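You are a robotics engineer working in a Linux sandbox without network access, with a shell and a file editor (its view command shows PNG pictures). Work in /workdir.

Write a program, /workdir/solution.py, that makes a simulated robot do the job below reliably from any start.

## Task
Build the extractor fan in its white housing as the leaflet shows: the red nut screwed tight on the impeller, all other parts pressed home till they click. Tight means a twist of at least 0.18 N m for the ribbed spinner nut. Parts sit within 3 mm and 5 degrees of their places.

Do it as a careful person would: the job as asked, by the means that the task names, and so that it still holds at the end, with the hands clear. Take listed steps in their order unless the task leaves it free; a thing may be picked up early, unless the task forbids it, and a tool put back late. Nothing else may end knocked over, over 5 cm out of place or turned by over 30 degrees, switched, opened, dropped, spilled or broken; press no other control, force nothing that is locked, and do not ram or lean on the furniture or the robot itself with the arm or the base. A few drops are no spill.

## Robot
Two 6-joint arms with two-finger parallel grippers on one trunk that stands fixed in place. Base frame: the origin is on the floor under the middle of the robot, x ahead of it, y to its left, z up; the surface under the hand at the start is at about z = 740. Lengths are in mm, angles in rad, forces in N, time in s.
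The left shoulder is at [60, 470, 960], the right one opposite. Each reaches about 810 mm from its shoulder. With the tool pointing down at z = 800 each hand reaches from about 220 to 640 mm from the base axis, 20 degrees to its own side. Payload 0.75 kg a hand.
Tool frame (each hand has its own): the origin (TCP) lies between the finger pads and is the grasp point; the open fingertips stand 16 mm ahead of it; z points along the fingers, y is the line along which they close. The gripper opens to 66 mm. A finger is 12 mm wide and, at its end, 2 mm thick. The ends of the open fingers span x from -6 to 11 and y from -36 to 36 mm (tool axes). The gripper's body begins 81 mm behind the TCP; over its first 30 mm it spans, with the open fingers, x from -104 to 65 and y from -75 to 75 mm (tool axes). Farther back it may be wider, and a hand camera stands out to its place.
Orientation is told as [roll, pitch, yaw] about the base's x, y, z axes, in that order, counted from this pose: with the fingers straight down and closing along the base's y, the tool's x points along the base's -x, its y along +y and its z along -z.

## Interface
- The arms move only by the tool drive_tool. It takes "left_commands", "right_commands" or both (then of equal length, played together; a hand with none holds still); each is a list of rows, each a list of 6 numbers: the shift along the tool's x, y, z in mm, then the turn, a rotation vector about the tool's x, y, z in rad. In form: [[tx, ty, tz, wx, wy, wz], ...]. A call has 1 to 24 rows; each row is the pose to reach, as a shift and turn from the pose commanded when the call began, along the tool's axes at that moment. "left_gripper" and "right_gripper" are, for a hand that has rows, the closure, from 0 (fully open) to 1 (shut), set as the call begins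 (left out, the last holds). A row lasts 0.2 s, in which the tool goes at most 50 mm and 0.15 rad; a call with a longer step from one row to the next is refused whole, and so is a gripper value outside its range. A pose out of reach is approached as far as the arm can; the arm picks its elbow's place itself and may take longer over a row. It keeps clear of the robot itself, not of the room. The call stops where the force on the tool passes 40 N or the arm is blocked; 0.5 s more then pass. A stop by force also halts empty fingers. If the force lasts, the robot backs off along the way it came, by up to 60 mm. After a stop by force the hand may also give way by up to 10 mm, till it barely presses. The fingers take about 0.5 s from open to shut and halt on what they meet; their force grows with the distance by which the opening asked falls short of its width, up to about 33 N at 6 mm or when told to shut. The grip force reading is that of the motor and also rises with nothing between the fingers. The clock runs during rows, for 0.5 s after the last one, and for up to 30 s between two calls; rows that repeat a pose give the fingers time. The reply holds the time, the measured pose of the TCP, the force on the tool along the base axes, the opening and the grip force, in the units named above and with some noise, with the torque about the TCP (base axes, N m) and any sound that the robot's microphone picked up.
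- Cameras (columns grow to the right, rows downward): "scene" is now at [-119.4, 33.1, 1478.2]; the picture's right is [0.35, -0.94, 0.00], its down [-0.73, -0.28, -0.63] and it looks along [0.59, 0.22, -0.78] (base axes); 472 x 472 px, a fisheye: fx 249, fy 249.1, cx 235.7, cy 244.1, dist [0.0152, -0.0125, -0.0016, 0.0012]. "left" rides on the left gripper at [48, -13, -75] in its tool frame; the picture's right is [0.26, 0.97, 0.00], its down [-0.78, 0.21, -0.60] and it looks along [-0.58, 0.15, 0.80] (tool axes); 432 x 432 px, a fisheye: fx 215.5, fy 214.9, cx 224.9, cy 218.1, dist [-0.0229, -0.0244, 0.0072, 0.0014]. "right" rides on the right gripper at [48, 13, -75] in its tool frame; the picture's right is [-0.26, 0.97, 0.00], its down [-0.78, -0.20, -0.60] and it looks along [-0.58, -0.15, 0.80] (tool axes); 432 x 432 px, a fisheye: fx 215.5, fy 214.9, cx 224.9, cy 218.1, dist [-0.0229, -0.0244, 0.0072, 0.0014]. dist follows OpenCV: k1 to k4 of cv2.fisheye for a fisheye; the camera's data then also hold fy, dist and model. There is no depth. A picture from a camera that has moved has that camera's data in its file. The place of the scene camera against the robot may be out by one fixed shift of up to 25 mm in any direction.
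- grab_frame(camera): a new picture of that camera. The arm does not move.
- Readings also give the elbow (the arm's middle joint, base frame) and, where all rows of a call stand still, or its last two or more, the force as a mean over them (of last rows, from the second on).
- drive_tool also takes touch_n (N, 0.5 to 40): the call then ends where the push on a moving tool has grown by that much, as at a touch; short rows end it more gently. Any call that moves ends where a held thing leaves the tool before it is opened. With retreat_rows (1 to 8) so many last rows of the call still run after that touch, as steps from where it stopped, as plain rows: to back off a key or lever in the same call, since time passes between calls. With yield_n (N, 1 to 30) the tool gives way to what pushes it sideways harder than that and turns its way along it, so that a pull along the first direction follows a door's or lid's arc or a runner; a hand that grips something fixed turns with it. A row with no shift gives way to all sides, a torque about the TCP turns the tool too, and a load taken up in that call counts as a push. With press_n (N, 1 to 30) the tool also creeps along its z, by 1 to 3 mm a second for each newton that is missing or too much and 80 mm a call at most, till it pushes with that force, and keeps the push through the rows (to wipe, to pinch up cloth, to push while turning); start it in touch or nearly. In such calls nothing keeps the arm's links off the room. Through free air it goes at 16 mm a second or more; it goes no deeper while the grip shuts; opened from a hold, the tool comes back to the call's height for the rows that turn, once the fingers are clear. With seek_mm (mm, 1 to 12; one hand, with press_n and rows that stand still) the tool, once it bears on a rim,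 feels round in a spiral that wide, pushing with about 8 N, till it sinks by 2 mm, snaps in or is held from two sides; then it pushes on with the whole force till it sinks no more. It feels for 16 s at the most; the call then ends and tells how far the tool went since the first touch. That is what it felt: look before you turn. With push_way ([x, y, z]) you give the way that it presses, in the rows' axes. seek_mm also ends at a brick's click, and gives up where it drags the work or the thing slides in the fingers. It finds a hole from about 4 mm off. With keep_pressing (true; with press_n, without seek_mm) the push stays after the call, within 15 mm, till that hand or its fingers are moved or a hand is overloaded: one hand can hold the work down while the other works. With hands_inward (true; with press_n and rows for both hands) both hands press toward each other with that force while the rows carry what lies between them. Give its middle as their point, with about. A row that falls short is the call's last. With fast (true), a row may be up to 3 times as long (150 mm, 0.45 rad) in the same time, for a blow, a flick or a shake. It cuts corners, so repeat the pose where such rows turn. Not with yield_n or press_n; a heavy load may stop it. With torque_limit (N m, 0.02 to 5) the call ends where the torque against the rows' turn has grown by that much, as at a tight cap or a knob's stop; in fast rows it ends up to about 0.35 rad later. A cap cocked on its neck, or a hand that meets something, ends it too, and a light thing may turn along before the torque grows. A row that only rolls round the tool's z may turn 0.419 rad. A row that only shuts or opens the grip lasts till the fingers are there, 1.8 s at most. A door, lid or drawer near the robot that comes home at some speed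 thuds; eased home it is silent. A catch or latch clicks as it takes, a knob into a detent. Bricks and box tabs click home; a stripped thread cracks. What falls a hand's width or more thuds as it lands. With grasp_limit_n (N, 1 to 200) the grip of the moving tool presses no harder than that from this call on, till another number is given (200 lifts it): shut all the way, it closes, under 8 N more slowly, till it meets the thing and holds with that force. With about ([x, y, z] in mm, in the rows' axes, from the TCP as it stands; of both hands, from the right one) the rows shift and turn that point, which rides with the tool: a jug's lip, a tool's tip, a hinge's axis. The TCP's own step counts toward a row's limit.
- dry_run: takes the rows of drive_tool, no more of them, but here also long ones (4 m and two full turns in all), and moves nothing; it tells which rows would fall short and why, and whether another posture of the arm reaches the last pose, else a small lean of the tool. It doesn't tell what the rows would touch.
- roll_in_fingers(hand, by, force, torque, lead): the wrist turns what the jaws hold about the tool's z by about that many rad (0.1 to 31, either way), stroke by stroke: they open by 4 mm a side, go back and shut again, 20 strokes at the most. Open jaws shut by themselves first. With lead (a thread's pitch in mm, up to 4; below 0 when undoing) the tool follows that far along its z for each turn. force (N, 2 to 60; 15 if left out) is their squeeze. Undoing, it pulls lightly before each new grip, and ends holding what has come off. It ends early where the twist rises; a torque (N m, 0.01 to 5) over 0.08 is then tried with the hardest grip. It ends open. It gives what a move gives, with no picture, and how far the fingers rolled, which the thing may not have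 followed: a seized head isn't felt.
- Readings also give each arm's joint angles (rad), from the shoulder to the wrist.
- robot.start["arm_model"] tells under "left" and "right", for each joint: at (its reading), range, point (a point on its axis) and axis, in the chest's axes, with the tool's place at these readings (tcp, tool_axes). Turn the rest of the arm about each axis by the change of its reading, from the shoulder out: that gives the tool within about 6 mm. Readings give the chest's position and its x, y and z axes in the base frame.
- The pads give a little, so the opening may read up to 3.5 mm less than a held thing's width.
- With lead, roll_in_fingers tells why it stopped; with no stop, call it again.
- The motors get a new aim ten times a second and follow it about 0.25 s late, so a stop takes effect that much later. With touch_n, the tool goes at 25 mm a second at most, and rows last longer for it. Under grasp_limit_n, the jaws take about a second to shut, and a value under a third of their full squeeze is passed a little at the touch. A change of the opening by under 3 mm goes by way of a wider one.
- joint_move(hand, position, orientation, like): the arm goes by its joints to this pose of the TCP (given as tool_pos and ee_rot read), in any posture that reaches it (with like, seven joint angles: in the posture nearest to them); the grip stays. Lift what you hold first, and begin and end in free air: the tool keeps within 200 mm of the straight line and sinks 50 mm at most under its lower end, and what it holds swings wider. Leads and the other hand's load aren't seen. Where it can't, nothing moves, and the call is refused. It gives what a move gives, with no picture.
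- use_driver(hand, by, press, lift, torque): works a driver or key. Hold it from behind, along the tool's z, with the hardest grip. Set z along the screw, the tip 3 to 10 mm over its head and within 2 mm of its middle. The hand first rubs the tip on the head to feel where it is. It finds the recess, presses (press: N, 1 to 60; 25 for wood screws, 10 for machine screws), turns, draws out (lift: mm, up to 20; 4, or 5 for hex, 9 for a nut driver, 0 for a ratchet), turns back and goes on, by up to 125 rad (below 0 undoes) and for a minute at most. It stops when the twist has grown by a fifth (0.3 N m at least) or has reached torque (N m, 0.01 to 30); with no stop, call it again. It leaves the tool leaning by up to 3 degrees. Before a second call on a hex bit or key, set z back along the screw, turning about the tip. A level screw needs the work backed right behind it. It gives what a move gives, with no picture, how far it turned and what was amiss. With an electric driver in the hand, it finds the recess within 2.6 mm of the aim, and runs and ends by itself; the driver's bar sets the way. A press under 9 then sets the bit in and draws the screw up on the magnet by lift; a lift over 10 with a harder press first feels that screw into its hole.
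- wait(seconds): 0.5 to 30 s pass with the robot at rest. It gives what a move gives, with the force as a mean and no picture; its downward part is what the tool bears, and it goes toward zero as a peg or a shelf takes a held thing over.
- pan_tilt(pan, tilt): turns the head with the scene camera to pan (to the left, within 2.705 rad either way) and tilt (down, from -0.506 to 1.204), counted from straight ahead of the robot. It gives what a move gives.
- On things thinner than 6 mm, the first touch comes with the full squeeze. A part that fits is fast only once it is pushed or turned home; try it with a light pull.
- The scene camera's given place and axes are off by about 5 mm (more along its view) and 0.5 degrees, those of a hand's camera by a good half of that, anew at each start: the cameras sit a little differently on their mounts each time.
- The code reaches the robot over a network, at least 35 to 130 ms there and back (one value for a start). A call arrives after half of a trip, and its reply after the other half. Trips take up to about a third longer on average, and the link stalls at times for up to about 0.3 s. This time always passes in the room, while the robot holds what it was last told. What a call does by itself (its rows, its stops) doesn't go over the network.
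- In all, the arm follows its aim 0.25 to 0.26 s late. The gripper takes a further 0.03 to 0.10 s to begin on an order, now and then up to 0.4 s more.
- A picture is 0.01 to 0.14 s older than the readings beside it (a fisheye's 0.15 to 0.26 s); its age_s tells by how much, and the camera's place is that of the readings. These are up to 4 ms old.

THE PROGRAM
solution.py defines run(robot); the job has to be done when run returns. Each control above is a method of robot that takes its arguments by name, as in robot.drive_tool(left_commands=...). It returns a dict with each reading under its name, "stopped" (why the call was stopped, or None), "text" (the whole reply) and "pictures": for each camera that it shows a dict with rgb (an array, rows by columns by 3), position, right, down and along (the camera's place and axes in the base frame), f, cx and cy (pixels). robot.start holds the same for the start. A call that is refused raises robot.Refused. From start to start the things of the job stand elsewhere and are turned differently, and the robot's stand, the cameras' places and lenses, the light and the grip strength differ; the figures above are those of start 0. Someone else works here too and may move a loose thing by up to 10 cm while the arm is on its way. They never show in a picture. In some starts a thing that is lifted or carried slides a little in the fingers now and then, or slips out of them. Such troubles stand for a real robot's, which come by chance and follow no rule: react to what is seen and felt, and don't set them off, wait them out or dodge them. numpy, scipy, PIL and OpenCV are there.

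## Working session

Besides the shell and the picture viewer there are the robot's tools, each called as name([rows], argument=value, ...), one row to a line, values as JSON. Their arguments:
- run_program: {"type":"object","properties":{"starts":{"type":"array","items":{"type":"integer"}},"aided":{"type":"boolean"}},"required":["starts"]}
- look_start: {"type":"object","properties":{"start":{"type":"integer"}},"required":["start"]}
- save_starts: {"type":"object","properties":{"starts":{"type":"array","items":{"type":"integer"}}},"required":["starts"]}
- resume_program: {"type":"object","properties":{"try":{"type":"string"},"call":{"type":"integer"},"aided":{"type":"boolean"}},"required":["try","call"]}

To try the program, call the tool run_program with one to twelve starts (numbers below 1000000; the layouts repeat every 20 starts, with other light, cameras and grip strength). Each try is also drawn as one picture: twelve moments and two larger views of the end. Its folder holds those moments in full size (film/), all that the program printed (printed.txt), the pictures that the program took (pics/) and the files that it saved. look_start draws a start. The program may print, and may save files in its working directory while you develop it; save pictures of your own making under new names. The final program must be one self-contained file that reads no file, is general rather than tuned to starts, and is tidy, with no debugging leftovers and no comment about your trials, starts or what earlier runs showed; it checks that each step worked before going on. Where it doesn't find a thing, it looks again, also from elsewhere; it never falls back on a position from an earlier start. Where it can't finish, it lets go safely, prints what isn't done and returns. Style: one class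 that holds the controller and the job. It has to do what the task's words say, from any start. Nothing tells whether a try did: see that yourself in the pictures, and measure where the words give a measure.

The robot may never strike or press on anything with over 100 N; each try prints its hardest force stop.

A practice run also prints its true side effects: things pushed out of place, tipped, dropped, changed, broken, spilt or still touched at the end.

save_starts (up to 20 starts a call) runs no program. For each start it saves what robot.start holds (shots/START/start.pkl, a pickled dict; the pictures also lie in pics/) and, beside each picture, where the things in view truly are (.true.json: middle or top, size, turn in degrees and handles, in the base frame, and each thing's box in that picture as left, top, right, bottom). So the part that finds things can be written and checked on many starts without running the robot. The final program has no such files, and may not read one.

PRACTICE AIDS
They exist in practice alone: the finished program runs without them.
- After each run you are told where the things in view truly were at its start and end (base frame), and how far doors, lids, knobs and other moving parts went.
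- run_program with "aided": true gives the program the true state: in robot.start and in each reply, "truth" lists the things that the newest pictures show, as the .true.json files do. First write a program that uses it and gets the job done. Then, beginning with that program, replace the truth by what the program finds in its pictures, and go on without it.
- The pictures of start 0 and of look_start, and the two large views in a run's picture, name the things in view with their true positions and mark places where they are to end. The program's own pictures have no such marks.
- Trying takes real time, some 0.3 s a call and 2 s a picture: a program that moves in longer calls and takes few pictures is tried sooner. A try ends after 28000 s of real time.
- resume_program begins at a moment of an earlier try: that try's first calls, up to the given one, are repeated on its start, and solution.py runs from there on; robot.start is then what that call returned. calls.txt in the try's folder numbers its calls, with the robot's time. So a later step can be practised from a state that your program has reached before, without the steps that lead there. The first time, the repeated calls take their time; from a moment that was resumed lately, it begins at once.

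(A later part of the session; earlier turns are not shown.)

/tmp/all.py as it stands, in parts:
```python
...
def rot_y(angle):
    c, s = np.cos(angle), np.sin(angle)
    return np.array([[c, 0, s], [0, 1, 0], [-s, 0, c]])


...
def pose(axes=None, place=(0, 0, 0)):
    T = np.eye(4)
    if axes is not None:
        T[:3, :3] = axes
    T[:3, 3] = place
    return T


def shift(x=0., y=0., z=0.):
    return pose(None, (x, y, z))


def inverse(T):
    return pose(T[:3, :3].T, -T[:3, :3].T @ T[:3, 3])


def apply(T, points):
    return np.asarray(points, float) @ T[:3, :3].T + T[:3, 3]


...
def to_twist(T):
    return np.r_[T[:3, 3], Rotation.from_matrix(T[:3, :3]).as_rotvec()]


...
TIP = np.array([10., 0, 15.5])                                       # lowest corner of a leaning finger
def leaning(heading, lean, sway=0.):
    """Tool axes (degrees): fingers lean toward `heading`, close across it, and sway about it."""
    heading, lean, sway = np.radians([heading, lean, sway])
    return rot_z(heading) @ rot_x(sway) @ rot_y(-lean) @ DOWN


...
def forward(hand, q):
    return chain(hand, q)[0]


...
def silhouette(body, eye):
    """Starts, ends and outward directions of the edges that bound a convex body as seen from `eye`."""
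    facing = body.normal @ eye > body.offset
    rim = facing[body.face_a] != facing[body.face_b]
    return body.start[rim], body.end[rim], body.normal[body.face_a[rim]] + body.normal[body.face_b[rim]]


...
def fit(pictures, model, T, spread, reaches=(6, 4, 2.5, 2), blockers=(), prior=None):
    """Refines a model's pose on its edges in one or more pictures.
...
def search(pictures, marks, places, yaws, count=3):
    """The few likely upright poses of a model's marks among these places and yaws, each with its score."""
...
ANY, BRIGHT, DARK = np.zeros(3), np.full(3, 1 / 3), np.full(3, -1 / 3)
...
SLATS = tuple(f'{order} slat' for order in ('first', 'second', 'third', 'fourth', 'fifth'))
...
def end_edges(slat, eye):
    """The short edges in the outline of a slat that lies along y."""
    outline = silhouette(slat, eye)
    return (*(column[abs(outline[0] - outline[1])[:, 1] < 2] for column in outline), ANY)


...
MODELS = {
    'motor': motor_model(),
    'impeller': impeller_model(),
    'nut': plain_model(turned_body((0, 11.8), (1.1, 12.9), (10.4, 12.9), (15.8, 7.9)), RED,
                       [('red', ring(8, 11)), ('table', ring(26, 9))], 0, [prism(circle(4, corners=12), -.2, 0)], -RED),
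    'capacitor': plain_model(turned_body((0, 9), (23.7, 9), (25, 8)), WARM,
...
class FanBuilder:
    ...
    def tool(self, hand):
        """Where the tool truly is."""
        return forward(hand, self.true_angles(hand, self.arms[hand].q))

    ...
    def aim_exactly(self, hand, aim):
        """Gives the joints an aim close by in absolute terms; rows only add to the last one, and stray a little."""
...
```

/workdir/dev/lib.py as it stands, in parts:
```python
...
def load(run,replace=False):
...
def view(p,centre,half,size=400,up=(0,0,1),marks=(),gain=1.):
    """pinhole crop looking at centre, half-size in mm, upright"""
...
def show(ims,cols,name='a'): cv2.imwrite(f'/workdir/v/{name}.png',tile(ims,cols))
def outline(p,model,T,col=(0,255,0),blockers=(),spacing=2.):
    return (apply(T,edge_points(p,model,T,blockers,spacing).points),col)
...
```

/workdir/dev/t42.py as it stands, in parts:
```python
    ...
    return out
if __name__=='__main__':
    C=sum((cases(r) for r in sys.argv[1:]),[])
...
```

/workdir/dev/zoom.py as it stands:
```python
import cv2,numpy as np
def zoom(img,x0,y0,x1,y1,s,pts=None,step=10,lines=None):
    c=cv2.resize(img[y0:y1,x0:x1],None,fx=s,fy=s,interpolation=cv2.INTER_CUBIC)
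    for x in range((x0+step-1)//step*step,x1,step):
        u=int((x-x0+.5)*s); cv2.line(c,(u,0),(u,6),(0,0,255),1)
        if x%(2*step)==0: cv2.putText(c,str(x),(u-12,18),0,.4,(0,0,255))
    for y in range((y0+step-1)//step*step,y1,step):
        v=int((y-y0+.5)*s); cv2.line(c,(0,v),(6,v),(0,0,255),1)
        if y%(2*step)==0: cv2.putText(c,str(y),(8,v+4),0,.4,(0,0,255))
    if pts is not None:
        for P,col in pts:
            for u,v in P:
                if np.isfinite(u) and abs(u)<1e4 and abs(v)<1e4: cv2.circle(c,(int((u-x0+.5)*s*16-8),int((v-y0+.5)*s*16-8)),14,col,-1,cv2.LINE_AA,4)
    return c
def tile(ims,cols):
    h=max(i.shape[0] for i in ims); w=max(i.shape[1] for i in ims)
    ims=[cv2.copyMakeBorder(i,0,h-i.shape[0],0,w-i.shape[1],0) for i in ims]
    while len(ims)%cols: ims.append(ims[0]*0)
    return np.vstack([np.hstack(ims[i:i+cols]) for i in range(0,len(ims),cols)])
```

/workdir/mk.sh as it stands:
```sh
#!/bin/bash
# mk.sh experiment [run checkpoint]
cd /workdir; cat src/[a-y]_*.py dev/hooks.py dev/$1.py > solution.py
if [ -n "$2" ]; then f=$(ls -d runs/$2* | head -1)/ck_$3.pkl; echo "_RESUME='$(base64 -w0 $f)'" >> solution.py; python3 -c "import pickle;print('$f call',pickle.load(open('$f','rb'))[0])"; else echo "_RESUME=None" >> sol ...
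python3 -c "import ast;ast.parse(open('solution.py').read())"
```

```bash
cd /workdir/dev && cat > t72.py <<'EOF'
exec(open('/workdir/dev/lib.py').read())
run,h,a,z=sys.argv[1].split(':'); h={'l':'left','r':'right'}[h]
P,d=load(run); R=d['replies']
for i in range(int(a),int(z)+1):
    k,kw,r=R[i-1]
    if h+'_tool_pos' in r: print(i,k,r[h+'_tool_pos'],r[h+'_ee_rot'],r[h+'_joint angles'],r[h+'_elbow'],r[h+'_force'],r['stopped'])
EOF
python3 t72.py 066_start72:r:733:740; python3 t72.py 066_start76:r:511:520;  grep -E "c5[0-2][0-9] " ../runs/066_start76*/log.txt | cut -c1-200 | tail -22; cat lib.py
```

```text
733 drive_tool [360.2, -152.8, 835.1] [0.031, -1.052, -0.005] [1.185, 0.485, 0.0, 2.155, -1.662, 0.922, 2.578] [132.8, -290.8, 1197.1] [3.5, 7.6, -7.0] None
734 drive_tool [334.9, -145.7, 831.8] [0.012, -1.047, 0.126] [1.237, 0.463, 0.0, 2.229, -1.747, 0.899, 2.628] [121.1, -293.1, 1202.0] [1.9, 6.8, -8.2] None
735 drive_tool [335.5, -148.0, 782.2] [0.023, -1.047, 0.11] [1.236, 0.627, 0.0, 2.204, -1.852, 0.93, 2.808] [134.0, -257.8, 1168.2] [-1.9, -4.9, 5.5] None
736 drive_tool [335.7, -147.8, 782.3] [0.025, -1.047, 0.11] [1.236, 0.628, 0.0, 2.203, -1.852, 0.932, 2.808] [134.0, -257.8, 1168.2] [-2.7, -5.2, 5.0] None
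737 drive_tool [335.9, -147.6, 782.6] [0.024, -1.049, 0.108] [1.234, 0.628, 0.0, 2.203, -1.852, 0.932, 2.808] [134.0, -257.8, 1168.2] [-1.7, -5.0, 4.0] None
738 drive_tool [336.1, -146.9, 776.4] [0.023, -1.049, 0.115] [1.234, 0.651, 0.0, 2.194, -1.866, 0.935, 2.826] [136.1, -254.3, 1162.9] [-2.8, -4.7, 6.2] None
739 drive_tool [337.7, -146.1, 776.5] [0.026, -1.052, 0.11] [1.23, 0.653, 0.0, 2.19, -1.869, 0.935, 2.826] [136.1, -253.9, 1162.2] [-3.0, -5.2, 5.9] None
740 drive_tool [338.1, -144.9, 776.4] [0.045, -1.058, 0.093] [1.23, 0.656, 0.0, 2.189, -1.88, 0.942, 2.841] [137.1, -252.9, 1160.9] [-1.8, -3.9, 6.2] None
511 drive_tool [500.4, -303.6, 834.4] [-0.26, 0.433, 1.916] [0.553, 0.49, 0.0, 1.752, -0.658, 0.827, -0.984] [225.0, -368.0, 1197.0] [9.3, 6.2, -3.8] None
512 drive_tool [419.1, -209.6, 827.4] [-0.821, -0.29, 1.026] [0.955, 0.48, 0.0, 2.021, -1.307, 0.834, 1.089] [171.0, -313.9, 1199.0] [3.6, 2.7, 1.1] None
513 drive_tool [326.9, -126.4, 825.6] [0.084, -1.033, 0.136] [1.253, 0.48, 0.0, 2.218, -1.82, 0.857, 2.686] [119.9, -288.1, 1199.1] [2.4, 5.7, -7.2] None
514 drive_tool [327.5, -127.3, 784.1] [0.091, -1.028, 0.118] [1.251, 0.618, 0.0, 2.189, -1.899, 0.887, 2.824] [129.9, -258.9, 1169.9] [-1.5, -6.4, 5.2] None
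515 drive_tool [327.0, -126.5, 783.5] [0.091, -1.03, 0.12] [1.255, 0.62, 0.0, 2.187, -1.899, 0.888, 2.824] [129.0, -258.0, 1170.1] [-1.7, -6.5, 5.3] None
516 drive_tool [327.8, -126.7, 783.9] [0.091, -1.032, 0.121] [1.251, 0.62, 0.0, 2.187, -1.901, 0.888, 2.824] [129.9, -257.9, 1170.2] [-0.3, -2.6, 1.5] None
517 drive_tool [328.0, -126.1, 783.3] [0.1, -1.035, 0.113] [1.251, 0.623, 0.0, 2.187, -1.908, 0.892, 2.834] [130.0, -258.1, 1169.1] [-1.9, -6.5, 5.2] None
518 drive_tool [328.6, -124.9, 783.5] [0.101, -1.035, 0.112] [1.251, 0.625, 0.0, 2.183, -1.909, 0.892, 2.834] [129.9, -257.0, 1168.1] [-2.4, -5.6, 5.6] None
519 drive_tool [329.0, -123.9, 783.4] [0.105, -1.037, 0.109] [1.251, 0.627, 0.0, 2.178, -1.909, 0.894, 2.834] [129.9, -257.0, 1168.1] [-2.8, -6.4, 5.1] None
520 drive_tool [329.2, -123.5, 783.5] [0.107, -1.037, 0.106] [1.251, 0.628, 0.0, 2.178, -1.909, 0.894, 2.834] [129.9, -257.0, 1168.1] [-2.5, -5.9, 3.9] None
792.2 c503 picture 82 right
792.2 c503 near capacitor 0.55 32 0.30 T[ 599.1 -404.6  749.5   68.6  -70.4  -70.4]
795.3 c506 picture 83 right
795.3 c506 near capacitor 0.69 48 0.14 T[ 599.4 -404.6  750.8   68.9  -69.9  -69.9]
796.7 c507 settled right 1 [ 0.12  0.29  0.59  0.15 -0.17  0.21]
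799.7 c509 gripped capacitor 16.60
799.7 c509 go right 32.28 47.81 T[ 342.9 -141.2  786.6   -8.8  117.6    5.6]
821.6 c516 refused it found no way there; nothing moved
822.8 c517 refused it found no way there; nothing moved
824.2 c518 refused it found no way there; nothing moved
825.6 c519 refused it found no way there; nothing moved
827.0 c520 refused it found no way there; nothing moved
828.4 c521 refused it found no way there; nothing moved
829.9 c522 refused it found no way there; nothing moved
831.3 c523 refused it found no way there; nothing moved
832.8 c524 settled right 8 [ -2.44  -4.68 -27.11  -0.84   0.3    0.09]
834.5 c525 Setback the right hand did not line up
834.5 c525 Setback there is no room to put the capacitor down
834.5 c525 Setback there is no room to put the capacitor down
834.5 c525 Setback there is no room to put the capacitor down
834.5 c525 go left 68.60 0.00 T[400.  330.  980.   29.5 167.5  -2.6]
839.3 c526 go right 61.40 0.00 T[ 400.  -330.   980.   -29.5  167.5    2.6]
import sys,glob,pickle,os
sys.path.insert(0,'/workdir/dev')
open('/tmp/all.py','w').write(''.join(open(f).read() for f in sorted(glob.glob('/workdir/src/[a-y]_*.py'))));exec(compile(open('/tmp/all.py').read(),'/tmp/all.py','exec'))
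from zoom import tile
np.set_printoptions(precision=2,suppress=True,linewidth=200,legacy='1.25')
def load(run,replace=False):
    d=pickle.load(open(sorted(glob.glob(f'/workdir/runs/{run}*'))[0]+'/dump.pkl','rb'))
    P=[Record(**p) for p in d['pics']]
    for p in P: p.rgb=p.rgb.astype(np.float32)
    b=FanBuilder.__new__(FanBuilder); b.__dict__.update(d['state']); d['b']=b
    if replace:
        for p in P:
            if hasattr(p,'hand'): p.tool=forward(p.hand,b.true_angles(p.hand,p.q)); p.pose=p.tool@b.arms[p.hand].mount
    return P,d
def view(p,centre,half,size=400,up=(0,0,1),marks=(),gain=1.):
    """pinhole crop looking at centre, half-size in mm, upright"""
    eye=p.pose[:3,3]; z=unit(np.asarray(centre,float)-eye); x=unit(np.cross(z,up)); y=np.cross(z,x); dist=norm(np.asarray(centre)-eye)
    u=(np.arange(size)+.5-size/2)/(size/2)*half
    X=np.asarray(centre)+u[None,:,None]*x+u[:,None,None]*y
    uv=project(p,X).astype(np.float32)
    im=cv2.remap(p.rgb,uv[...,0],uv[...,1],cv2.INTER_CUBIC)
    im=np.clip(255*(np.clip(im,0,255)/255)**(1/gain),0,255).astype(np.uint8)[...,::-1].copy()
    for pts,col in marks:
        d=np.asarray(pts)-eye
        if not len(d): continue
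        d=d/(d@z)[:,None]*dist
        for a,b in zip(d@x,d@y):
            if abs(a)<half and abs(b)<half: cv2.circle(im,(int((a/half+1)*size/2*16-8),int((b/half+1)*size/2*16-8)),12,col,-1,cv2.LINE_AA,4)
    cv2.putText(im,'%s%d d%d'%(getattr(p,'hand','s')[0],getattr(p,'index',0),dist),(2,12),0,.45,(0,255,255))
    return im
def show(ims,cols,name='a'): cv2.imwrite(f'/workdir/v/{name}.png',tile(ims,cols))
def outline(p,model,T,col=(0,255,0),blockers=(),spacing=2.):
    return (apply(T,edge_points(p,model,T,blockers,spacing).points),col)
def crop_ray(p,centre,half,u,v,size=400):
    eye=p.pose[:3,3]; z=unit(np.asarray(centre,float)-eye); x=unit(np.cross(z,(0,0,1))); y=np.cross(z,x)
    return eye,unit(np.asarray(centre)+((u%size)/size*2-1)*half*x+((v%size)/size*2-1)*half*y-eye)
def tri(rs):
    A=sum(np.eye(3)-np.outer(d,d) for e,d in rs); b=sum((np.eye(3)-np.outer(d,d))@e for e,d in rs); X=np.linalg.solve(A,b)
    return X,np.array([norm(np.cross(X-e,d)) for e,d in rs])
def on_axis(ray,xy,r=0.):
    """height where the ray meets the near side of a vertical cylinder (r=0: the axis)"""
    e,d=ray; t=(np.asarray(xy)-e[:2])@d[:2]/(d[:2]@d[:2])-r/norm(d[:2]); return (e+t*d)[2]
def on_z(ray,z):
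    e,d=ray; return e+d*(z-e[2])/d[2]
def fit_dims(make,x0,pics,T,spread,free=None,reaches=(3,2,1.5,1.5),cam=.003,blockers=(),hold=2.):
    """fits model dimensions (dict) with the pose and small camera turns"""
    x=dict(x0); free=list(x) if free is None else free; pics=[Record(**vars(p)) for p in pics]; told=[p.pose.copy() for p in pics]; T0=T.copy()
    for reach in reaches:
        m=make(x); E=[match_edges(p,edge_points(p,m,T,blockers,2.),reach) for p in pics]
        rows=[];res=[];W=[]; n=len(free)+6+3*len(pics)
        for i,(p,e) in enumerate(zip(pics,E)):
            err=edge_error(p,e,T); J=np.zeros((len(err),n))
            for k,key in enumerate(free):
                e2=edge_points(p,make({**x,key:x[key]+.15}),T,blockers,.25); e1=edge_points(p,m,T,blockers,.25)
                from scipy.spatial import cKDTree
                f=lambda ee:(lambda j:((ee.pixels[j]-e.pixels)*e.normal).sum(1))(cKDTree(np.c_[ee.points,ee.normal*3,ee.colour*3]).query(np.c_[e.points,e.normal*3,e.colour*3])[1])
                J[:,k]=np.clip((f(e2)-f(e1))/.15,-4,4)
            for k in range(6): J[:,len(free)+k]=(err-edge_error(p,e,T@from_twist(np.eye(6)[k]*1e-4)))/1e-4
            for k in range(3):
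                q=Record(**vars(p)); q.pose=p.pose@from_twist(np.eye(6)[3+k]*1e-4); J[:,len(free)+6+3*i+k]=(err-edge_error(q,e,T))/1e-4
            rows.append(J);res.append(err);W.append(e.weight/(1+(err/(reach/3))**2))
        J=np.vstack(rows);r=np.concatenate(res);W=np.concatenate(W)
        sp=np.r_[[hold]*len(free),np.maximum(spread,1e-6),[cam]*3*len(pics)]
        cur=np.r_[[x[k]-x0[k] for k in free],to_twist(inverse(T0)@T),np.concatenate([to_twist(inverse(a)@p.pose)[3:] for a,p in zip(told,pics)])]
        Hs=J.T@(J*W[:,None])+np.diag(sp**-2.); dx=np.linalg.solve(Hs,J.T@(W*r)-cur/sp**2)
        for k,key in enumerate(free): x[key]+=dx[k]
        T=T@from_twist(dx[len(free):len(free)+6])
        for i,p in enumerate(pics): p.pose=p.pose@from_twist(np.r_[0,0,0,dx[len(free)+6+3*i:][:3]])
    sd=np.sqrt(np.diag(np.linalg.inv(Hs)))
    print(' '.join('%s=%.2f(%.2f)'%(k,x[k],s) for k,s in zip(free,sd)),'| at',T[:3,3],'yaw %.1f'%np.degrees(yaw_of(T)),'rms %.2f'%np.sqrt((W*r*r).sum()/W.sum()))
    return x,T,pics
def ortho(p,T,x0,x1,y0,y1,s,z=0.,gain=1.,grid=10):
    xs=np.arange(x1,x0,-1/s); ys=np.arange(y1,y0,-1/s); Y,X=np.meshgrid(ys,xs)
    uv=project(p,apply(T,np.stack([X,Y,np.full_like(X,z)],-1))).astype(np.float32)
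    im=cv2.remap(p.rgb,uv[...,0],uv[...,1],cv2.INTER_CUBIC); im=(255*(np.clip(im,0,255)/255)**(1/gain)).astype(np.uint8)[...,::-1].copy()
    if grid:
        for x in range(int(np.ceil(x0/grid))*grid,int(x1)+1,grid):
            for y in range(int(np.ceil(y0/grid))*grid,int(y1)+1,grid): cv2.circle(im,(int(round((y1-y)*s)),int(round((x1-x)*s))),2 if x==0 or y==0 else 1,(0,0,255),-1)
    return im
import json
def truth(start):
    T={}
    for f in glob.glob(f'/workdir/shots/{start%20}/pics/*.true.json'):
        for t in json.load(open(f))['things']: T[(t['name'],tuple(t['centre']))]=t
    out={}
    for key,nm in (('motor','motor'),('impeller','impeller'),('nut','nut'),('capac','capacitor'),('timer','timer'),('switch','switch'),('cover','cover'),('grille','slat')):
        L=sorted([t for (n,c),t in T.items() if key in n],key=lambda t:t['centre'][0])
        for i,t in enumerate(L): out[nm+(str(i) if nm=='slat' else '')]=pose(rot_z(np.radians(t['yaw']+90)),[*t['centre'][:2],t['foot_top_z'][0]])
    return out
```

```bash
cd /workdir && cat > dev/e27.py <<'EOF'
def experiment(b):
    hand='right'
    b.aim_exactly(hand,b.arms[hand].aim)
    T0=forward(hand,b.arms[hand].aim)
    for x,y,z,h,l in [(337,-145,762,6,60),(337,-145,776,6,60),(337,-145,790,6,60),(337,-145,755,6,56),(337,-145,755,6,50),(337,-145,755,6,42),(360,-145,755,6,60),(380,-145,755,6,60),(400,-145,755,6,60),(337,-145,755,40,60),(337,-80,755,6,50),(337,0,755,6,50),(337,0,755,30,50),(337,0,755,30,60),(337,-220,755,6,60),(337,-290,755,6,60),(310,-145,755,6,50),(310,0,755,30,50),(310,0,755,30,42)]:
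        T=pose(leaning(h,l),[x,y,z])
        rows=[to_twist(inverse(T0)@shift(z=dz)@T).tolist() for dz in (100,0)]
        r=b.robot._r.dry_run(right_commands=rows)
        print((x,y,z,h,l),r['text'].replace('\n',' | ')[:260])
EOF
./mk.sh e27
```

```text
(no output)
```

run_program(starts=[72], aided=true)

```text
start 72: the program ran to its end; ended at 2 s after 20 calls; force stops 0; side effects: none; picture: runs/067_start72/film.png
truly, at the start (base frame, mm): fan impeller middle [603.0, 181.0, 753.0], turned -101.0 degrees; fan motor middle [386.0, 78.0, 776.0], turned -100.0 degrees; ribbed spinner nut middle [395.0, -245.0, 748.0], turned -118.0 degrees; capacitor middle [436.0, -382.0, 752.0], turned -112.0 degrees; timer module middle [724.0, -337.0, 752.0], turned -96.0 degrees; switch module middle [684.0, -418.0, 752.0], turned -94.0 degrees; fan cover middle [550.0, -216.0, 761.0], turned -85.0 degrees; grille slat middle [482.0, 368.0, 760.0], turned -111.0 degrees; grille slat middle [508.0, 358.0, 760.0], turned -111.0 degrees; grille slat middle [534.0, 348.0, 760.0], turned -111.0 degrees; grille slat middle [560.0, 338.0, 760.0], turned -111.0 degrees; grille slat middle [586.0, 328.0, 760.0], turned -111.0 degrees; slat stand middle [534.0, 348.0, 748.0], turned -111.0 degrees
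truly, at the end (base frame, mm): fan impeller middle [603.0, 181.0, 753.0], turned -101.0 degrees; fan motor middle [386.0, 78.0, 776.0], turned -100.0 degrees; ribbed spinner nut middle [395.0, -245.0, 748.0], turned -118.0 degrees; capacitor middle [436.0, -382.0, 752.0], turned -112.0 degrees; timer module middle [724.0, -337.0, 752.0], turned -96.0 degrees; switch module middle [684.0, -418.0, 752.0], turned -94.0 degrees; fan cover middle [550.0, -216.0, 761.0], turned -85.0 degrees; grille slat middle [482.0, 368.0, 760.0], turned -111.0 degrees; grille slat middle [508.0, 358.0, 760.0], turned -111.0 degrees; grille slat middle [534.0, 348.0, 760.0], turned -111.0 degrees; grille slat middle [560.0, 338.0, 760.0], turned -111.0 degrees; grille slat middle [586.0, 328.0, 760.0], turned -111.0 degrees; slat stand middle [534.0, 348.0, 748.0], turned -111.0 degrees
(337, -145, 762, 6, 60) right hand would fall short: row 2 (row 2: the arm would meet the robot's body; short by 25.0 mm and 0.0 rad; no clear posture reaches the last pose from here; it does with the tool turned by [-0.105, 0.175, -0.157] rad about the base axes)
(337, -145, 776, 6, 60) right hand would fall short: row 2 (row 2: the arm would meet the robot's body; short by 11.0 mm and 0.0 rad; another posture of the arm reaches the last pose)
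(337, -145, 790, 6, 60) every row is in reach
(337, -145, 755, 6, 56) right hand would fall short: row 2 (row 2: the arm would meet the robot's body; short by 11.0 mm and 0.0 rad; another posture of the arm reaches the last pose)
(337, -145, 755, 6, 50) every row is in reach
(337, -145, 755, 6, 42) every row is in reach
(360, -145, 755, 6, 60) every row is in reach
(380, -145, 755, 6, 60) every row is in reach
(400, -145, 755, 6, 60) every row is in reach
(337, -145, 755, 40, 60) right hand would fall short: row 2 (row 2: joint 6 at its end (1 is at the shoulder); short by 27.0 mm and 0.017 rad; another posture of the arm reaches the last pose)
(337, -80, 755, 6, 50) every row is in reach
(337, 0, 755, 6, 50) every row is in reach
(337, 0, 755, 30, 50) every row is in reach
(337, 0, 755, 30, 60) every row is in reach
(337, -220, 755, 6, 60) right hand would fall short: row 2 (row 2: the arm would meet the robot's body; short by 29.0 mm and 0.0 rad; no clear posture reaches the last pose from here; it does with the tool turned by [-0.105, 0.175, -0.157] rad about the base axes)
(337, -290, 755, 6, 60) right hand would fall short: row 2 (row 2: joint 6 at its end (1 is at the shoulder); short by 60.0 mm and 0.0 rad; no clear posture reaches the last pose from here; it does with the tool turned by [-0.105, 0.175, -0.157] rad about the base axes)
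(310, -145, 755, 6, 50) right hand would fall short: row 2 (row 2: the arm would meet the robot's body; short by 21.0 mm and 0.0 rad; another posture of the arm reaches the last pose)
(310, 0, 755, 30, 50) right hand would fall short: row 2 (row 2: the arm would meet the robot's body; short by 4.0 mm and 0.0 rad; another posture of the arm reaches the last pose)
(310, 0, 755, 30, 42) every row is in reach
```

```bash
cd /workdir && grep -n "RESULT third" runs/066_start81*/log.txt; awk '/RESULT third/{f=1} f' runs/066_start81*/log.txt | grep -v -E "picture| go |watch" | cut -c1-330 | head -48; cat dev/t41.py
```

```text
854:1667.4 c1064 RESULT third slat 8
1667.4 c1064 RESULT third slat 8
1668.7 c1065 checkpoint third
   truth slat 580 0 846 y-90 t0
1675.1 c1068 near stand 0.79 270 0.05 T[580.4 366.6 738.3   0.    0.   26. ]
1679.1 c1071 near stand 0.64 427 0.18 T[580.7 366.2 738.2   0.    0.   25.7]
1682.3 c1074 near stand 0.58 371 0.18 T[580.7 366.2 738.4   0.    0.   25.7]
1685.0 c1076 settled left 2 [-0.89  0.63 -0.98 -0.01  0.19 -0.1 ]
1687.9 c1078 gripped fourth slat 3.90 [ 18.83  -0.    20.19 -88.88 -88.88  53.41] True
1707.7 c1087 settled left 1 [-0.33 -0.23 -0.3   0.34  0.19  0.11]
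   truth slat 562 1 870 y-91 t0; slat 638 387 760 y-65 t0; slat stand 588 362 748 y-65 t0
1711.7 c1092 align left 0.68 151 [-0.32  0.01  0.39 -0.04 -0.08  0.3 ]
1711.7 c1092 align right 0.51 120 [-1.99 -0.48  0.91 -0.06  0.01 -0.  ]
1711.7 c1092 measure fourth slat 0.54 118 [ 1.01 -9.15 -1.45  0.2  -0.01  0.1 ] T[-17.8  -9.2  54.   -0.2  -0.2  -0.1] [43, 63, 33, 22, 43, 24, 28, 49, 25, 30, 57, 53, 13, 41, 9, 17, 24, 25, 46, 39, 49, 38, 19, 13, 42, 48, 10]
1717.3 c1094 settled left 1 [-0.16 -0.35  0.36  0.04  0.18 -0.15]
1718.5 c1095 lower 0.00 [ 0.07 -0.07 15.37] 3.90
1719.7 c1096 lower 0 [-0.1   0.1  11.93] 3.90
1720.8 c1097 lower 0 [-0.37 -0.52 10.79] 3.90
1722.0 c1098 lower 0 [-0.37 -0.84 10.32] 3.90
1723.2 c1099 lower 2.50 [-1.29 -1.07  6.63] 3.90
1724.4 c1100 lower 0.00 [-1.4  -1.27  5.39] 3.90
1725.5 c1101 lower 0.00 [-0.98 -1.27  5.  ] 3.90
1726.7 c1102 lower 2.50 [-2.43 -0.31 -1.41] 3.90
1726.7 c1102 sweep 0.00 [-0.72  1.51 -1.41]
   truth slat 560 12 844 y-91 t15
1729.2 c1105 align right 0.59 134 [-2.24 -0.29  1.38 -0.05  0.13  0.01]
1729.2 c1105 measure fourth slat 0.66 65 [ 0.15 -0.85  7.07 -0.17  0.    0.  ] T[-18.8  -0.8  38.1  -0.2   0.    0. ] [13, 24, 33, 15, 12, 42, 35, 13, 15, 26, 28, 17, 12, 21, 30, 10]
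1729.2 c1105 ends [8.89 9.25] [-0.79  1.26 -1.28] 52.31
   c1107 !! heard: pop
   truth cover 581 0 827 y-90 t0; slat 555 13 835 y-92 t43; slat 581 0 846 y-90 t0; slat 600 0 846 y-90 t0; slat 619 0 846 y-90 t0
1737.0 c1112 align left 0.73 142 [ 0.81 -0.24  0.72 -0.14 -0.13  0.36]
1737.0 c1112 align right 0.55 143 [-1.69 -0.84 -0.1  -0.14  0.02 -0.05]
1737.0 c1112 measure fourth slat 0.37 136 [ 0.51 -0.44  8.56  0.4   0.01 -0.06] T[-18.5  -0.4  39.6   0.4   0.   -0.1] [10, 26, 33, 23, 20, 44, 44, 47, 13, 44, 40, 39, 27, 50, 44, 27]
1737.0 c1112 ends None
1737.0 c1112 Setback the fourth slat is not in its slots
1749.0 c1119 align left 0.00 0 [0. 0. 0. 0. 0. 0.]
1749.0 c1119 align right 0.59 153 [-1.03 -0.55  0.74 -0.11  0.01  0.01]
1749.0 c1119 measure fourth slat 0.51 89 [ 0.36 -2.17 10.74 -0.97  0.01 -0.01] T[-18.6  -2.2  41.7  -1.    0.   -0. ] [36, 10, 9, 12, 5, 16, 45, 27, 21, 13, 25, 22, 18, 35, 30, 39]
1749.0 c1119 ends [11.72 13.77]
1756.4 c1123 settled right 1 [-0.4   0.77  0.36 -0.17  0.22  0.16]
1757.6 c1124 lower 0.00 [-0.33 -0.46  7.67] 0.00
1758.8 c1125 lower 0 [ 0.13 -0.56  3.31] 0.00
1760.0 c1126 lower 0 [ 0.41 -1.2  -1.31] 0.00
1761.1 c1127 lower 0 [-0.46 -1.49 -6.48] 0.00
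   c1129 !! heard: snap
1768.6 c1133 Setback the fourth slat caught on the rim of a slot
   truth slat 554 15 834 y-91 t72
1776.1 c1140 align left 0.00 0 [0. 0. 0. 0. 0. 0.]
1776.1 c1140 align right 0.54 137 [-1.54 -0.06  0.69 -0.16  0.05  0.02]
from lib import *
P,d=load(sys.argv[1]); b=d['b']; ims=[]
for i in map(int,sys.argv[2].split(',')):
    p=P[i]; part,held=p.held['left']; T=p.tools['left']@held if part else b.housing@shift(-38,0,29)
    ims.append(view(p,T[:3,3]+[0,0,5],90,500,marks=[outline(p,MODELS['first slat'],T,spacing=6)] if len(sys.argv)>3 else ()))
show(ims,3)
```

```bash
cd /workdir && for r in runs/06[0-6]_* runs/05[0-9]_*; do [ -f $r/log.txt ] && grep -H -E "measure [a-z]+ slat" $r/log.txt | awk -F'[][]' '{n=split($6,a,","); if(n>20) print $1 "[" $2 "]", $6}' ; done | sed -E 's/runs\///; s/\/log.txt:[0-9.]+//' | python3 -c "
import sys,re
n=0
for l in sys.stdin:
    m=re.match(r'(\S+) (c\d+) measure (\w+) slat (\S+) (\d+) \[(.*?)\] (.*)',l)
    tw=[float(x) for x in m[6].split()]; sc=[int(x) for x in m[7].split(',')]
    n+=1
    if max(abs(tw[1]),abs(tw[2]))>2.5 or abs(tw[3])>3: print(m[1],m[2],m[3],m[4],m[5],tw,sc[0],max(sc))
print(n)
"
```

```text
062_start28 c881 first 0.73 141 [0.41, -2.59, -0.17, -0.51, 0.01, -0.02] 103 108
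062_start28 c937 second 0.72 135 [0.75, -2.55, -1.75, -0.75, 0.02, -0.15] 96 101
062_start35 c865 first 0.73 139 [0.22, -2.93, -0.19, -0.27, -0.0, -0.1] 101 110
062_start35 c1055 fourth 0.62 121 [0.82, -3.12, -0.73, -0.41, 0.02, -0.23] 75 78
062_start36 c987 fourth 0.66 128 [1.48, -2.55, -0.34, -0.06, 0.0, -0.18] 84 89
062_start36 c1108 fifth 0.59 127 [-2.25, 1.38, 6.35, -6.47, -0.08, 0.29] 9 74
062_start38 c881 fourth 0.75 155 [0.26, -3.01, -2.2, 0.3, -0.0, -0.11] 95 115
062_start43 c1085 fourth 0.42 99 [0.9, -1.5, -3.1, 0.82, 0.02, -0.32] 41 41
062_start45 c705 first 0.73 124 [0.88, -2.62, 0.75, -0.06, -0.01, -0.16] 37 90
062_start45 c857 third 0.67 113 [1.02, -2.76, 1.12, -0.32, -0.0, -0.06] 76 76
063_start35 c724 first 0.69 127 [0.61, -2.61, -0.36, -0.71, 0.01, -0.14] 87 103
063_start35 c780 second 0.68 123 [0.87, -2.63, 0.16, -0.2, -0.01, -0.09] 84 84
063_start45 c905 fourth 0.58 126 [1.02, -3.4, -0.15, -0.83, -0.0, -0.06] 72 81
063_start45 c1059 fifth 0.67 150 [0.15, -1.8, 0.46, -6.37, -0.06, 0.17] 36 100
063_start45 c1090 fifth 0.65 139 [0.06, -0.1, 1.4, -4.6, -0.04, 0.37] 90 90
063_start50 c756 first 0.76 140 [0.19, -3.26, -0.24, -0.14, 0.0, -0.04] 106 123
063_start50 c821 second 0.69 136 [0.37, -2.62, -0.46, 0.36, -0.01, 0.01] 93 106
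063_start50 c947 fourth 0.53 115 [0.54, -3.12, -0.41, -0.19, 0.0, -0.09] 60 61
063_start52 c864 second 0.73 132 [0.46, -2.95, 0.47, 0.67, 0.01, -0.17] 95 95
063_start52 c926 third 0.68 133 [1.0, -2.83, 0.67, 0.36, -0.02, -0.13] 90 90
063_start54 c789 second 0.76 141 [1.59, -3.11, -0.82, -0.43, 0.0, -0.19] 106 116
063_start54 c849 third 0.68 125 [1.34, -2.72, -0.56, -0.46, -0.0, -0.19] 85 88
063_start55 c722 first 0.65 109 [0.2, -3.33, 0.17, -0.69, -0.0, -0.03] 70 80
063_start55 c940 fourth 0.71 140 [0.89, -2.78, -1.44, -0.25, -0.01, -0.14] 98 106
066_start77 c1113 second 0.75 147 [0.22, -2.24, -2.86, 2.05, -0.01, 0.09] 79 110
066_start77 c1171 third 0.81 158 [0.41, -2.84, -1.51, -0.78, -0.01, 0.04] 128 128
066_start77 c1262 fourth 0.72 161 [0.35, -3.56, -1.73, -0.61, 0.01, -0.22] 116 116
066_start77 c1381 fifth 0.75 177 [0.44, -1.12, 0.94, -5.33, -0.05, -0.22] 42 133
066_start77 c1411 fifth 0.60 138 [0.04, -3.74, 1.88, -5.35, -0.01, -0.16] 82 84
066_start81 c899 first 0.77 135 [0.94, -2.54, -0.16, -0.06, -0.01, -0.17] 104 104
066_start81 c1092 fourth 0.54 118 [1.01, -9.15, -1.45, 0.2, -0.01, 0.1] 43 63
066_start82 c1040 fourth 0.68 154 [0.78, -1.05, -2.56, 2.62, 0.04, -0.09] 61 104
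88
```

```bash
cd /workdir && grep -E "c10(89|9[0-2]|105) picture|c1105 pic|c110[0-9] picture" runs/066_start81*/log.txt; cd dev; cat > t73.py <<'EOF'
from lib import *
P,d=load('066_start81'); b=d['b']; ims=[]
ids=list(map(int,sys.argv[1].split(',')))
for i in ids:
    p=P[i]; part,held=P[ids[0]].held['left']; T=P[ids[0]].tools['left']@held
    ims.append(view(p,T[:3,3]+[0,0,5],95,600))
    ims.append(view(p,T[:3,3]+[0,0,5],95,600,marks=[outline(p,MODELS['first slat'],T,spacing=3),outline(p,MODELS['first slat'],T@shift(1,-9.15,-1.45),(0,0,255),spacing=3)]))
show(ims,2)
EOF
n=$(grep -E "c1092 picture" ../runs/066_start81*/log.txt | awk '{print $4}'); python3 t73.py $((n-1)),$n
```

```text
1710.1 c1090 picture 163 left
1711.7 c1092 picture 164 right
1729.2 c1105 picture 165 right
```

View /workdir/v/a.png

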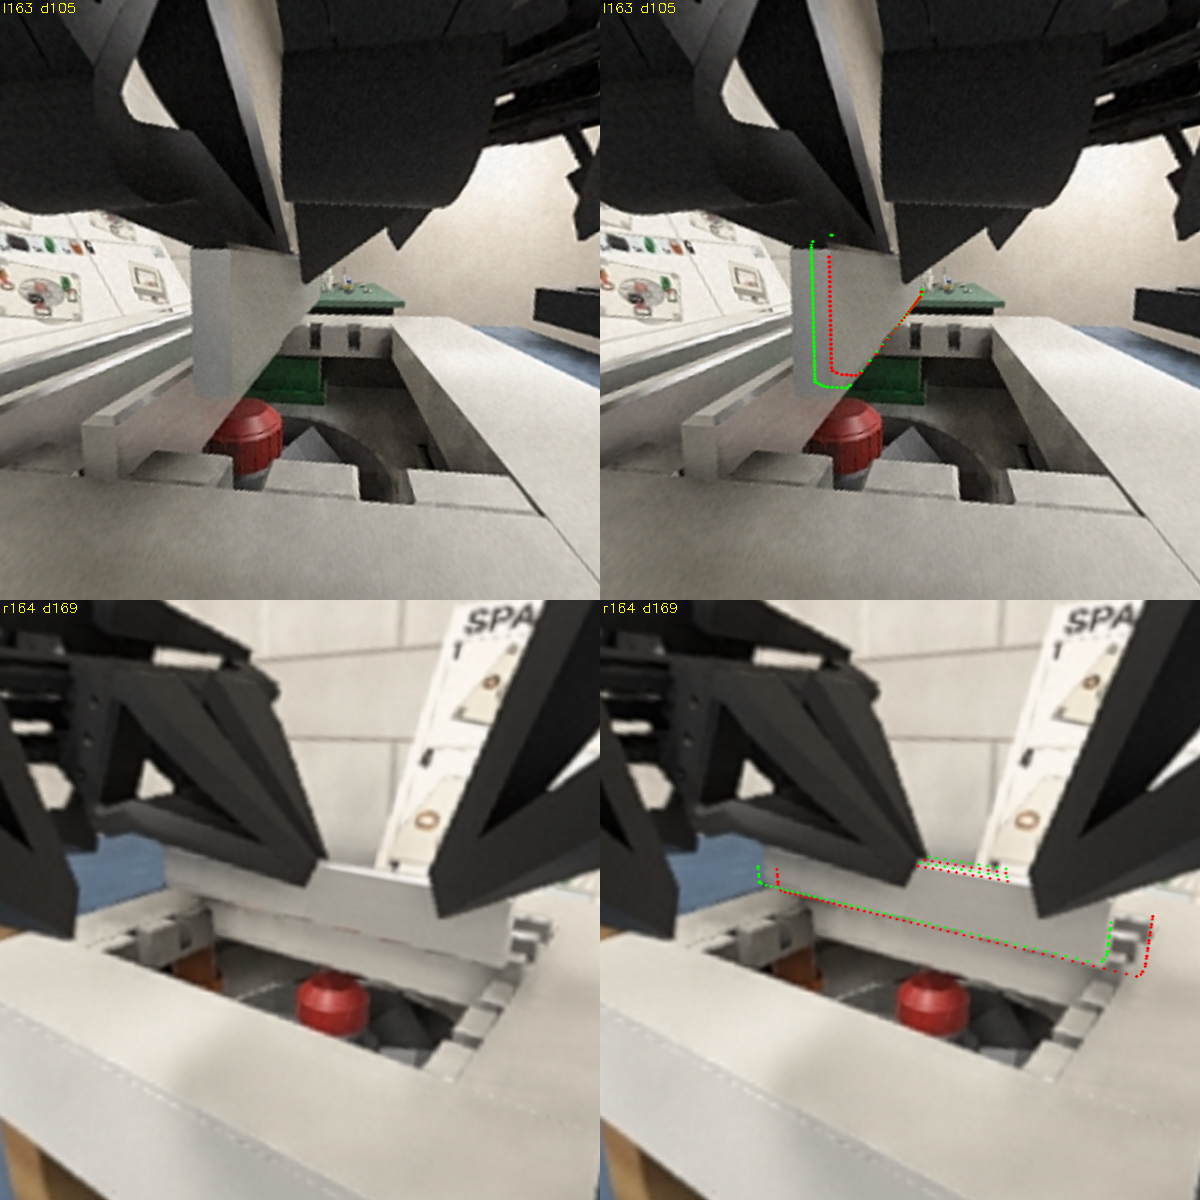

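```bash
cd /workdir/dev && cat > t74.py <<'EOF'
# collects held-slat measurements with truth
from lib import *
cases=[]
for r in sorted(glob.glob('/workdir/runs/0[56]*')):
    if not os.path.exists(r+'/dump.pkl') or int(os.path.basename(r)[:3])<55: continue
    try: P,d=load(os.path.basename(r))
    except Exception as e: print(r,e); continue
    b=d['b']; G=[x[2] for x in d['replies'] if x[0]=='grab_frame']
    log=open(r+'/log.txt').read()
    cs={int(m[2]):int(m[1]) for m in re.finditer(r'c(\d+) picture (\d+)',log)}
    first=int(re.search(r' c(\d+) ',log)[1]); 
    R=d['replies']; off=None
    # call offset for resumed runs
    gi=[i for i,x in enumerate(R) if x[0]=='grab_frame']
    if not gi or not cs: continue
    off=cs[0]-1-gi[0]
    for p,q in zip(P,P[1:]):
        if getattr(p,'hand','')=='left' and q.hand=='right' and p.held['left'][0] in SLATS and cs[q.index]-cs[p.index]==2:
            tr=[t for i in (p.index,q.index) for t in R[cs[i]-1-off][2].get('truth') or []]
            sl=[t for t in tr if 'grille' in t['name'] and t['centre'][2]>855]; cv=[t for t in tr if 'cover' in t['name']]
            if sl and cv: cases.append(dict(run=os.path.basename(r),c=cs[q.index],pics=[{k:(v.astype(np.uint8) if k=='rgb' else v) for k,v in vars(x).items()} for x in (p,q)],housing=b.housing,slat=sl[0],cover=cv[0]))
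print(len(cases)); pickle.dump(cases,open('/tmp/slatcases.pkl','wb')); print(cases[0]['slat'],cases[0]['cover'])
EOF
python3 t74.py; cd ..; grep -h -E " ends \[" runs/06[2-6]*/log.txt | grep -E "\] \[" | tr -d '[]' | awk '{m=($4+$5)/2; printf "%.0f ", m-$8}' | tr ' ' '\n' | sort -n | uniq -c | tr '\n' ';'
```

```text
      1 -2;      6 -1;      4 -0;     21 0;     30 1;     15 2;      7 3;      1 4;      1 5;      1 6;      1 10;Traceback (most recent call last):
  File "/workdir/dev/t74.py", line 11, in <module>
    first=int(re.search(r' c(\d+) ',log)[1]);
              ~~~~~~~~~~~~~~~~~~~~~~~~~~^^^
TypeError: 'NoneType' object is not subscriptable
```

```bash
cd /workdir/dev && sed -i '/first=int/d' t74.py && python3 t74.py; cd ..; grep -E " ends \[" runs/06[2-6]*/log.txt | grep -E "\] \[" | tr -d '[]' | awk '{m=($4+$5)/2; if (m-$8>3.4) print}'
```

```text
88
{'name': 'grille slat', 'centre': [615.0, -2.0, 869.0], 'size': [127.0, 5.0, 20.0], 'yaw': -90.0, 'tilt': 10, 'foot_top_z': [858.0, 879.0]} {'name': 'fan cover', 'centre': [580.0, 0.0, 827.0], 'size': [184.0, 184.0, 42.0], 'yaw': -90.0, 'tilt': 0, 'foot_top_z': [806.0, 848.0]}
runs/063_start35/log.txt:1063.5 c733 ends 6.3  8.83 2.02 1.21 2.66 34.91
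runs/063_start45/log.txt:1088.8 c764 ends 1.08 8.64 0.19 0.4  1.28 43.07
runs/063_start45/log.txt:1386.8 c1010 ends  6.24 13.03 -0.39  1.68  3.18 54.93
runs/066_start81/log.txt:1729.2 c1105 ends 8.89 9.25 -0.79  1.26 -1.28 52.31
```

```bash
cd /workdir/dev && cat > t75.py <<'EOF'
from lib import *
import time
from multiprocessing import Pool
C=pickle.load(open('/tmp/slatcases.pkl','rb'))
def model2():
    body = MODELS['first slat'].bodies[0]
    def edges(eye):
        brim = np.array([[[2.5 * np.sign(eye[0]), y, 19]] for y in (-63, 63)])
        out=[(*silhouette(body, eye), ANY), (*brim, np.array([[0, 0, -1.]]), BRIGHT)] + [end_edges(body, eye)] * 2
        if abs(eye[1])>63.5:
            corner=np.array([[[2.5*np.sign(eye[0]),63.5*np.sign(eye[1]),z]] for z in (1,19)])
            out.append((*corner,np.array([[np.sign(eye[0]),0,0]]),ANY))
        return out
    return Record(edges=edges,bodies=[body])
def one(a):
    c,mode=a
    pics=[Record(**p) for p in c['pics']]
    for p in pics: p.rgb=p.rgb.astype(np.float32)
    p=pics[0]; name,held=p.held['left']; tool=p.tools['left']; T=tool@held
    rng=np.random.default_rng(c['c']); 
    if 'noise' in mode:
        held=held@shift(rng.normal(0,.8),rng.normal(0,1.5),rng.normal(0,1)); T=tool@held
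    if 'slide' in mode:
        held=held@shift(0,rng.uniform(-9,9),rng.uniform(-4,4)); T=tool@held
    hiders=[(body,X,1.) for n,X in p.places.items() if n not in(name,'cover') for body in MODELS[n].bodies or [MODELS[n].hull]]+[(t,c['housing'],0.) for t in MODELS['cover'].teeth]
    model=model2() if 'm2' in mode else MODELS[name]
    slides = [shift(z=z) @ tool @ pose(rot_y(angle), TIP - rot_y(angle) @ TIP) @ held @ shift(y=y) for z, angle, y in product((0, -5, 5), (0, -.11, .11), (0, -9, 9))]
    spread=np.array([1,4,3,.06,.003,.006]); reaches=(8,5,3,2,1.5)
    if 'wide' in mode: reaches=(12,)+reaches
    if 'x' in mode.split(): slides+=[T@shift(x) for x in (-1.5,1.5)]
    fits=[fit(pics,model,g,spread,reaches,hiders) for g in slides]
    k=1.2
    sc=np.array([f.count*f.share for f in fits]); w=sc.copy(); w[0]*=k; w[27:]*=k
    f=fits[w.argmax()]
    if 'again' in mode: f=fit(pics,model,f.pose,spread,reaches[-3:],hiders)
    mid=apply(inverse(c['housing'])@f.pose,[0,0,10]); tr=np.array(c['slat']['centre'])-c['cover']['centre']+[0,0,22]
    tilt=np.degrees(np.arccos((inverse(c['housing'])@f.pose)[2,2]))
    far=np.array([abs((g.pose-f.pose)[1,3])>5 for g in fits])
    return np.r_[mid-tr,tilt-c['slat']['tilt'],f.share,w.max(),sc[far].max() if far.any() else 0]
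if __name__=='__main__':
  with Pool(os.cpu_count()) as pool:
    for mode in sys.argv[1:]:
        t=time.time(); E=np.array(pool.map(one,[(c,mode) for c in C]))
        bad=[i for i in range(len(C)) if abs(E[i,1])>3.5 or abs(E[i,2])>3 or abs(E[i,3])>2.5]
        print(mode,'mean',E[:,:4].mean(0),'sd',E[:,:4].std(0),'share %.2f min %.2f'%(E[:,4].mean(),E[:,4].min()),'margin',np.sort(E[:,5]/np.maximum(E[:,6],1))[:6],'%.0fs'%(time.time()-t))
        for i in bad: print('    ',C[i]['run'],C[i]['c'],E[i])
EOF
nproc; OMP_NUM_THREADS=1 OPENBLAS_NUM_THREADS=1 python3 t75.py base m2 "m2 x" "m2 wide" "m2 x again"
```

```text
2
Still running in the background as job /tmp/bash_jobs.1000/5afd4e4f3cb4 (pid 19894).
```

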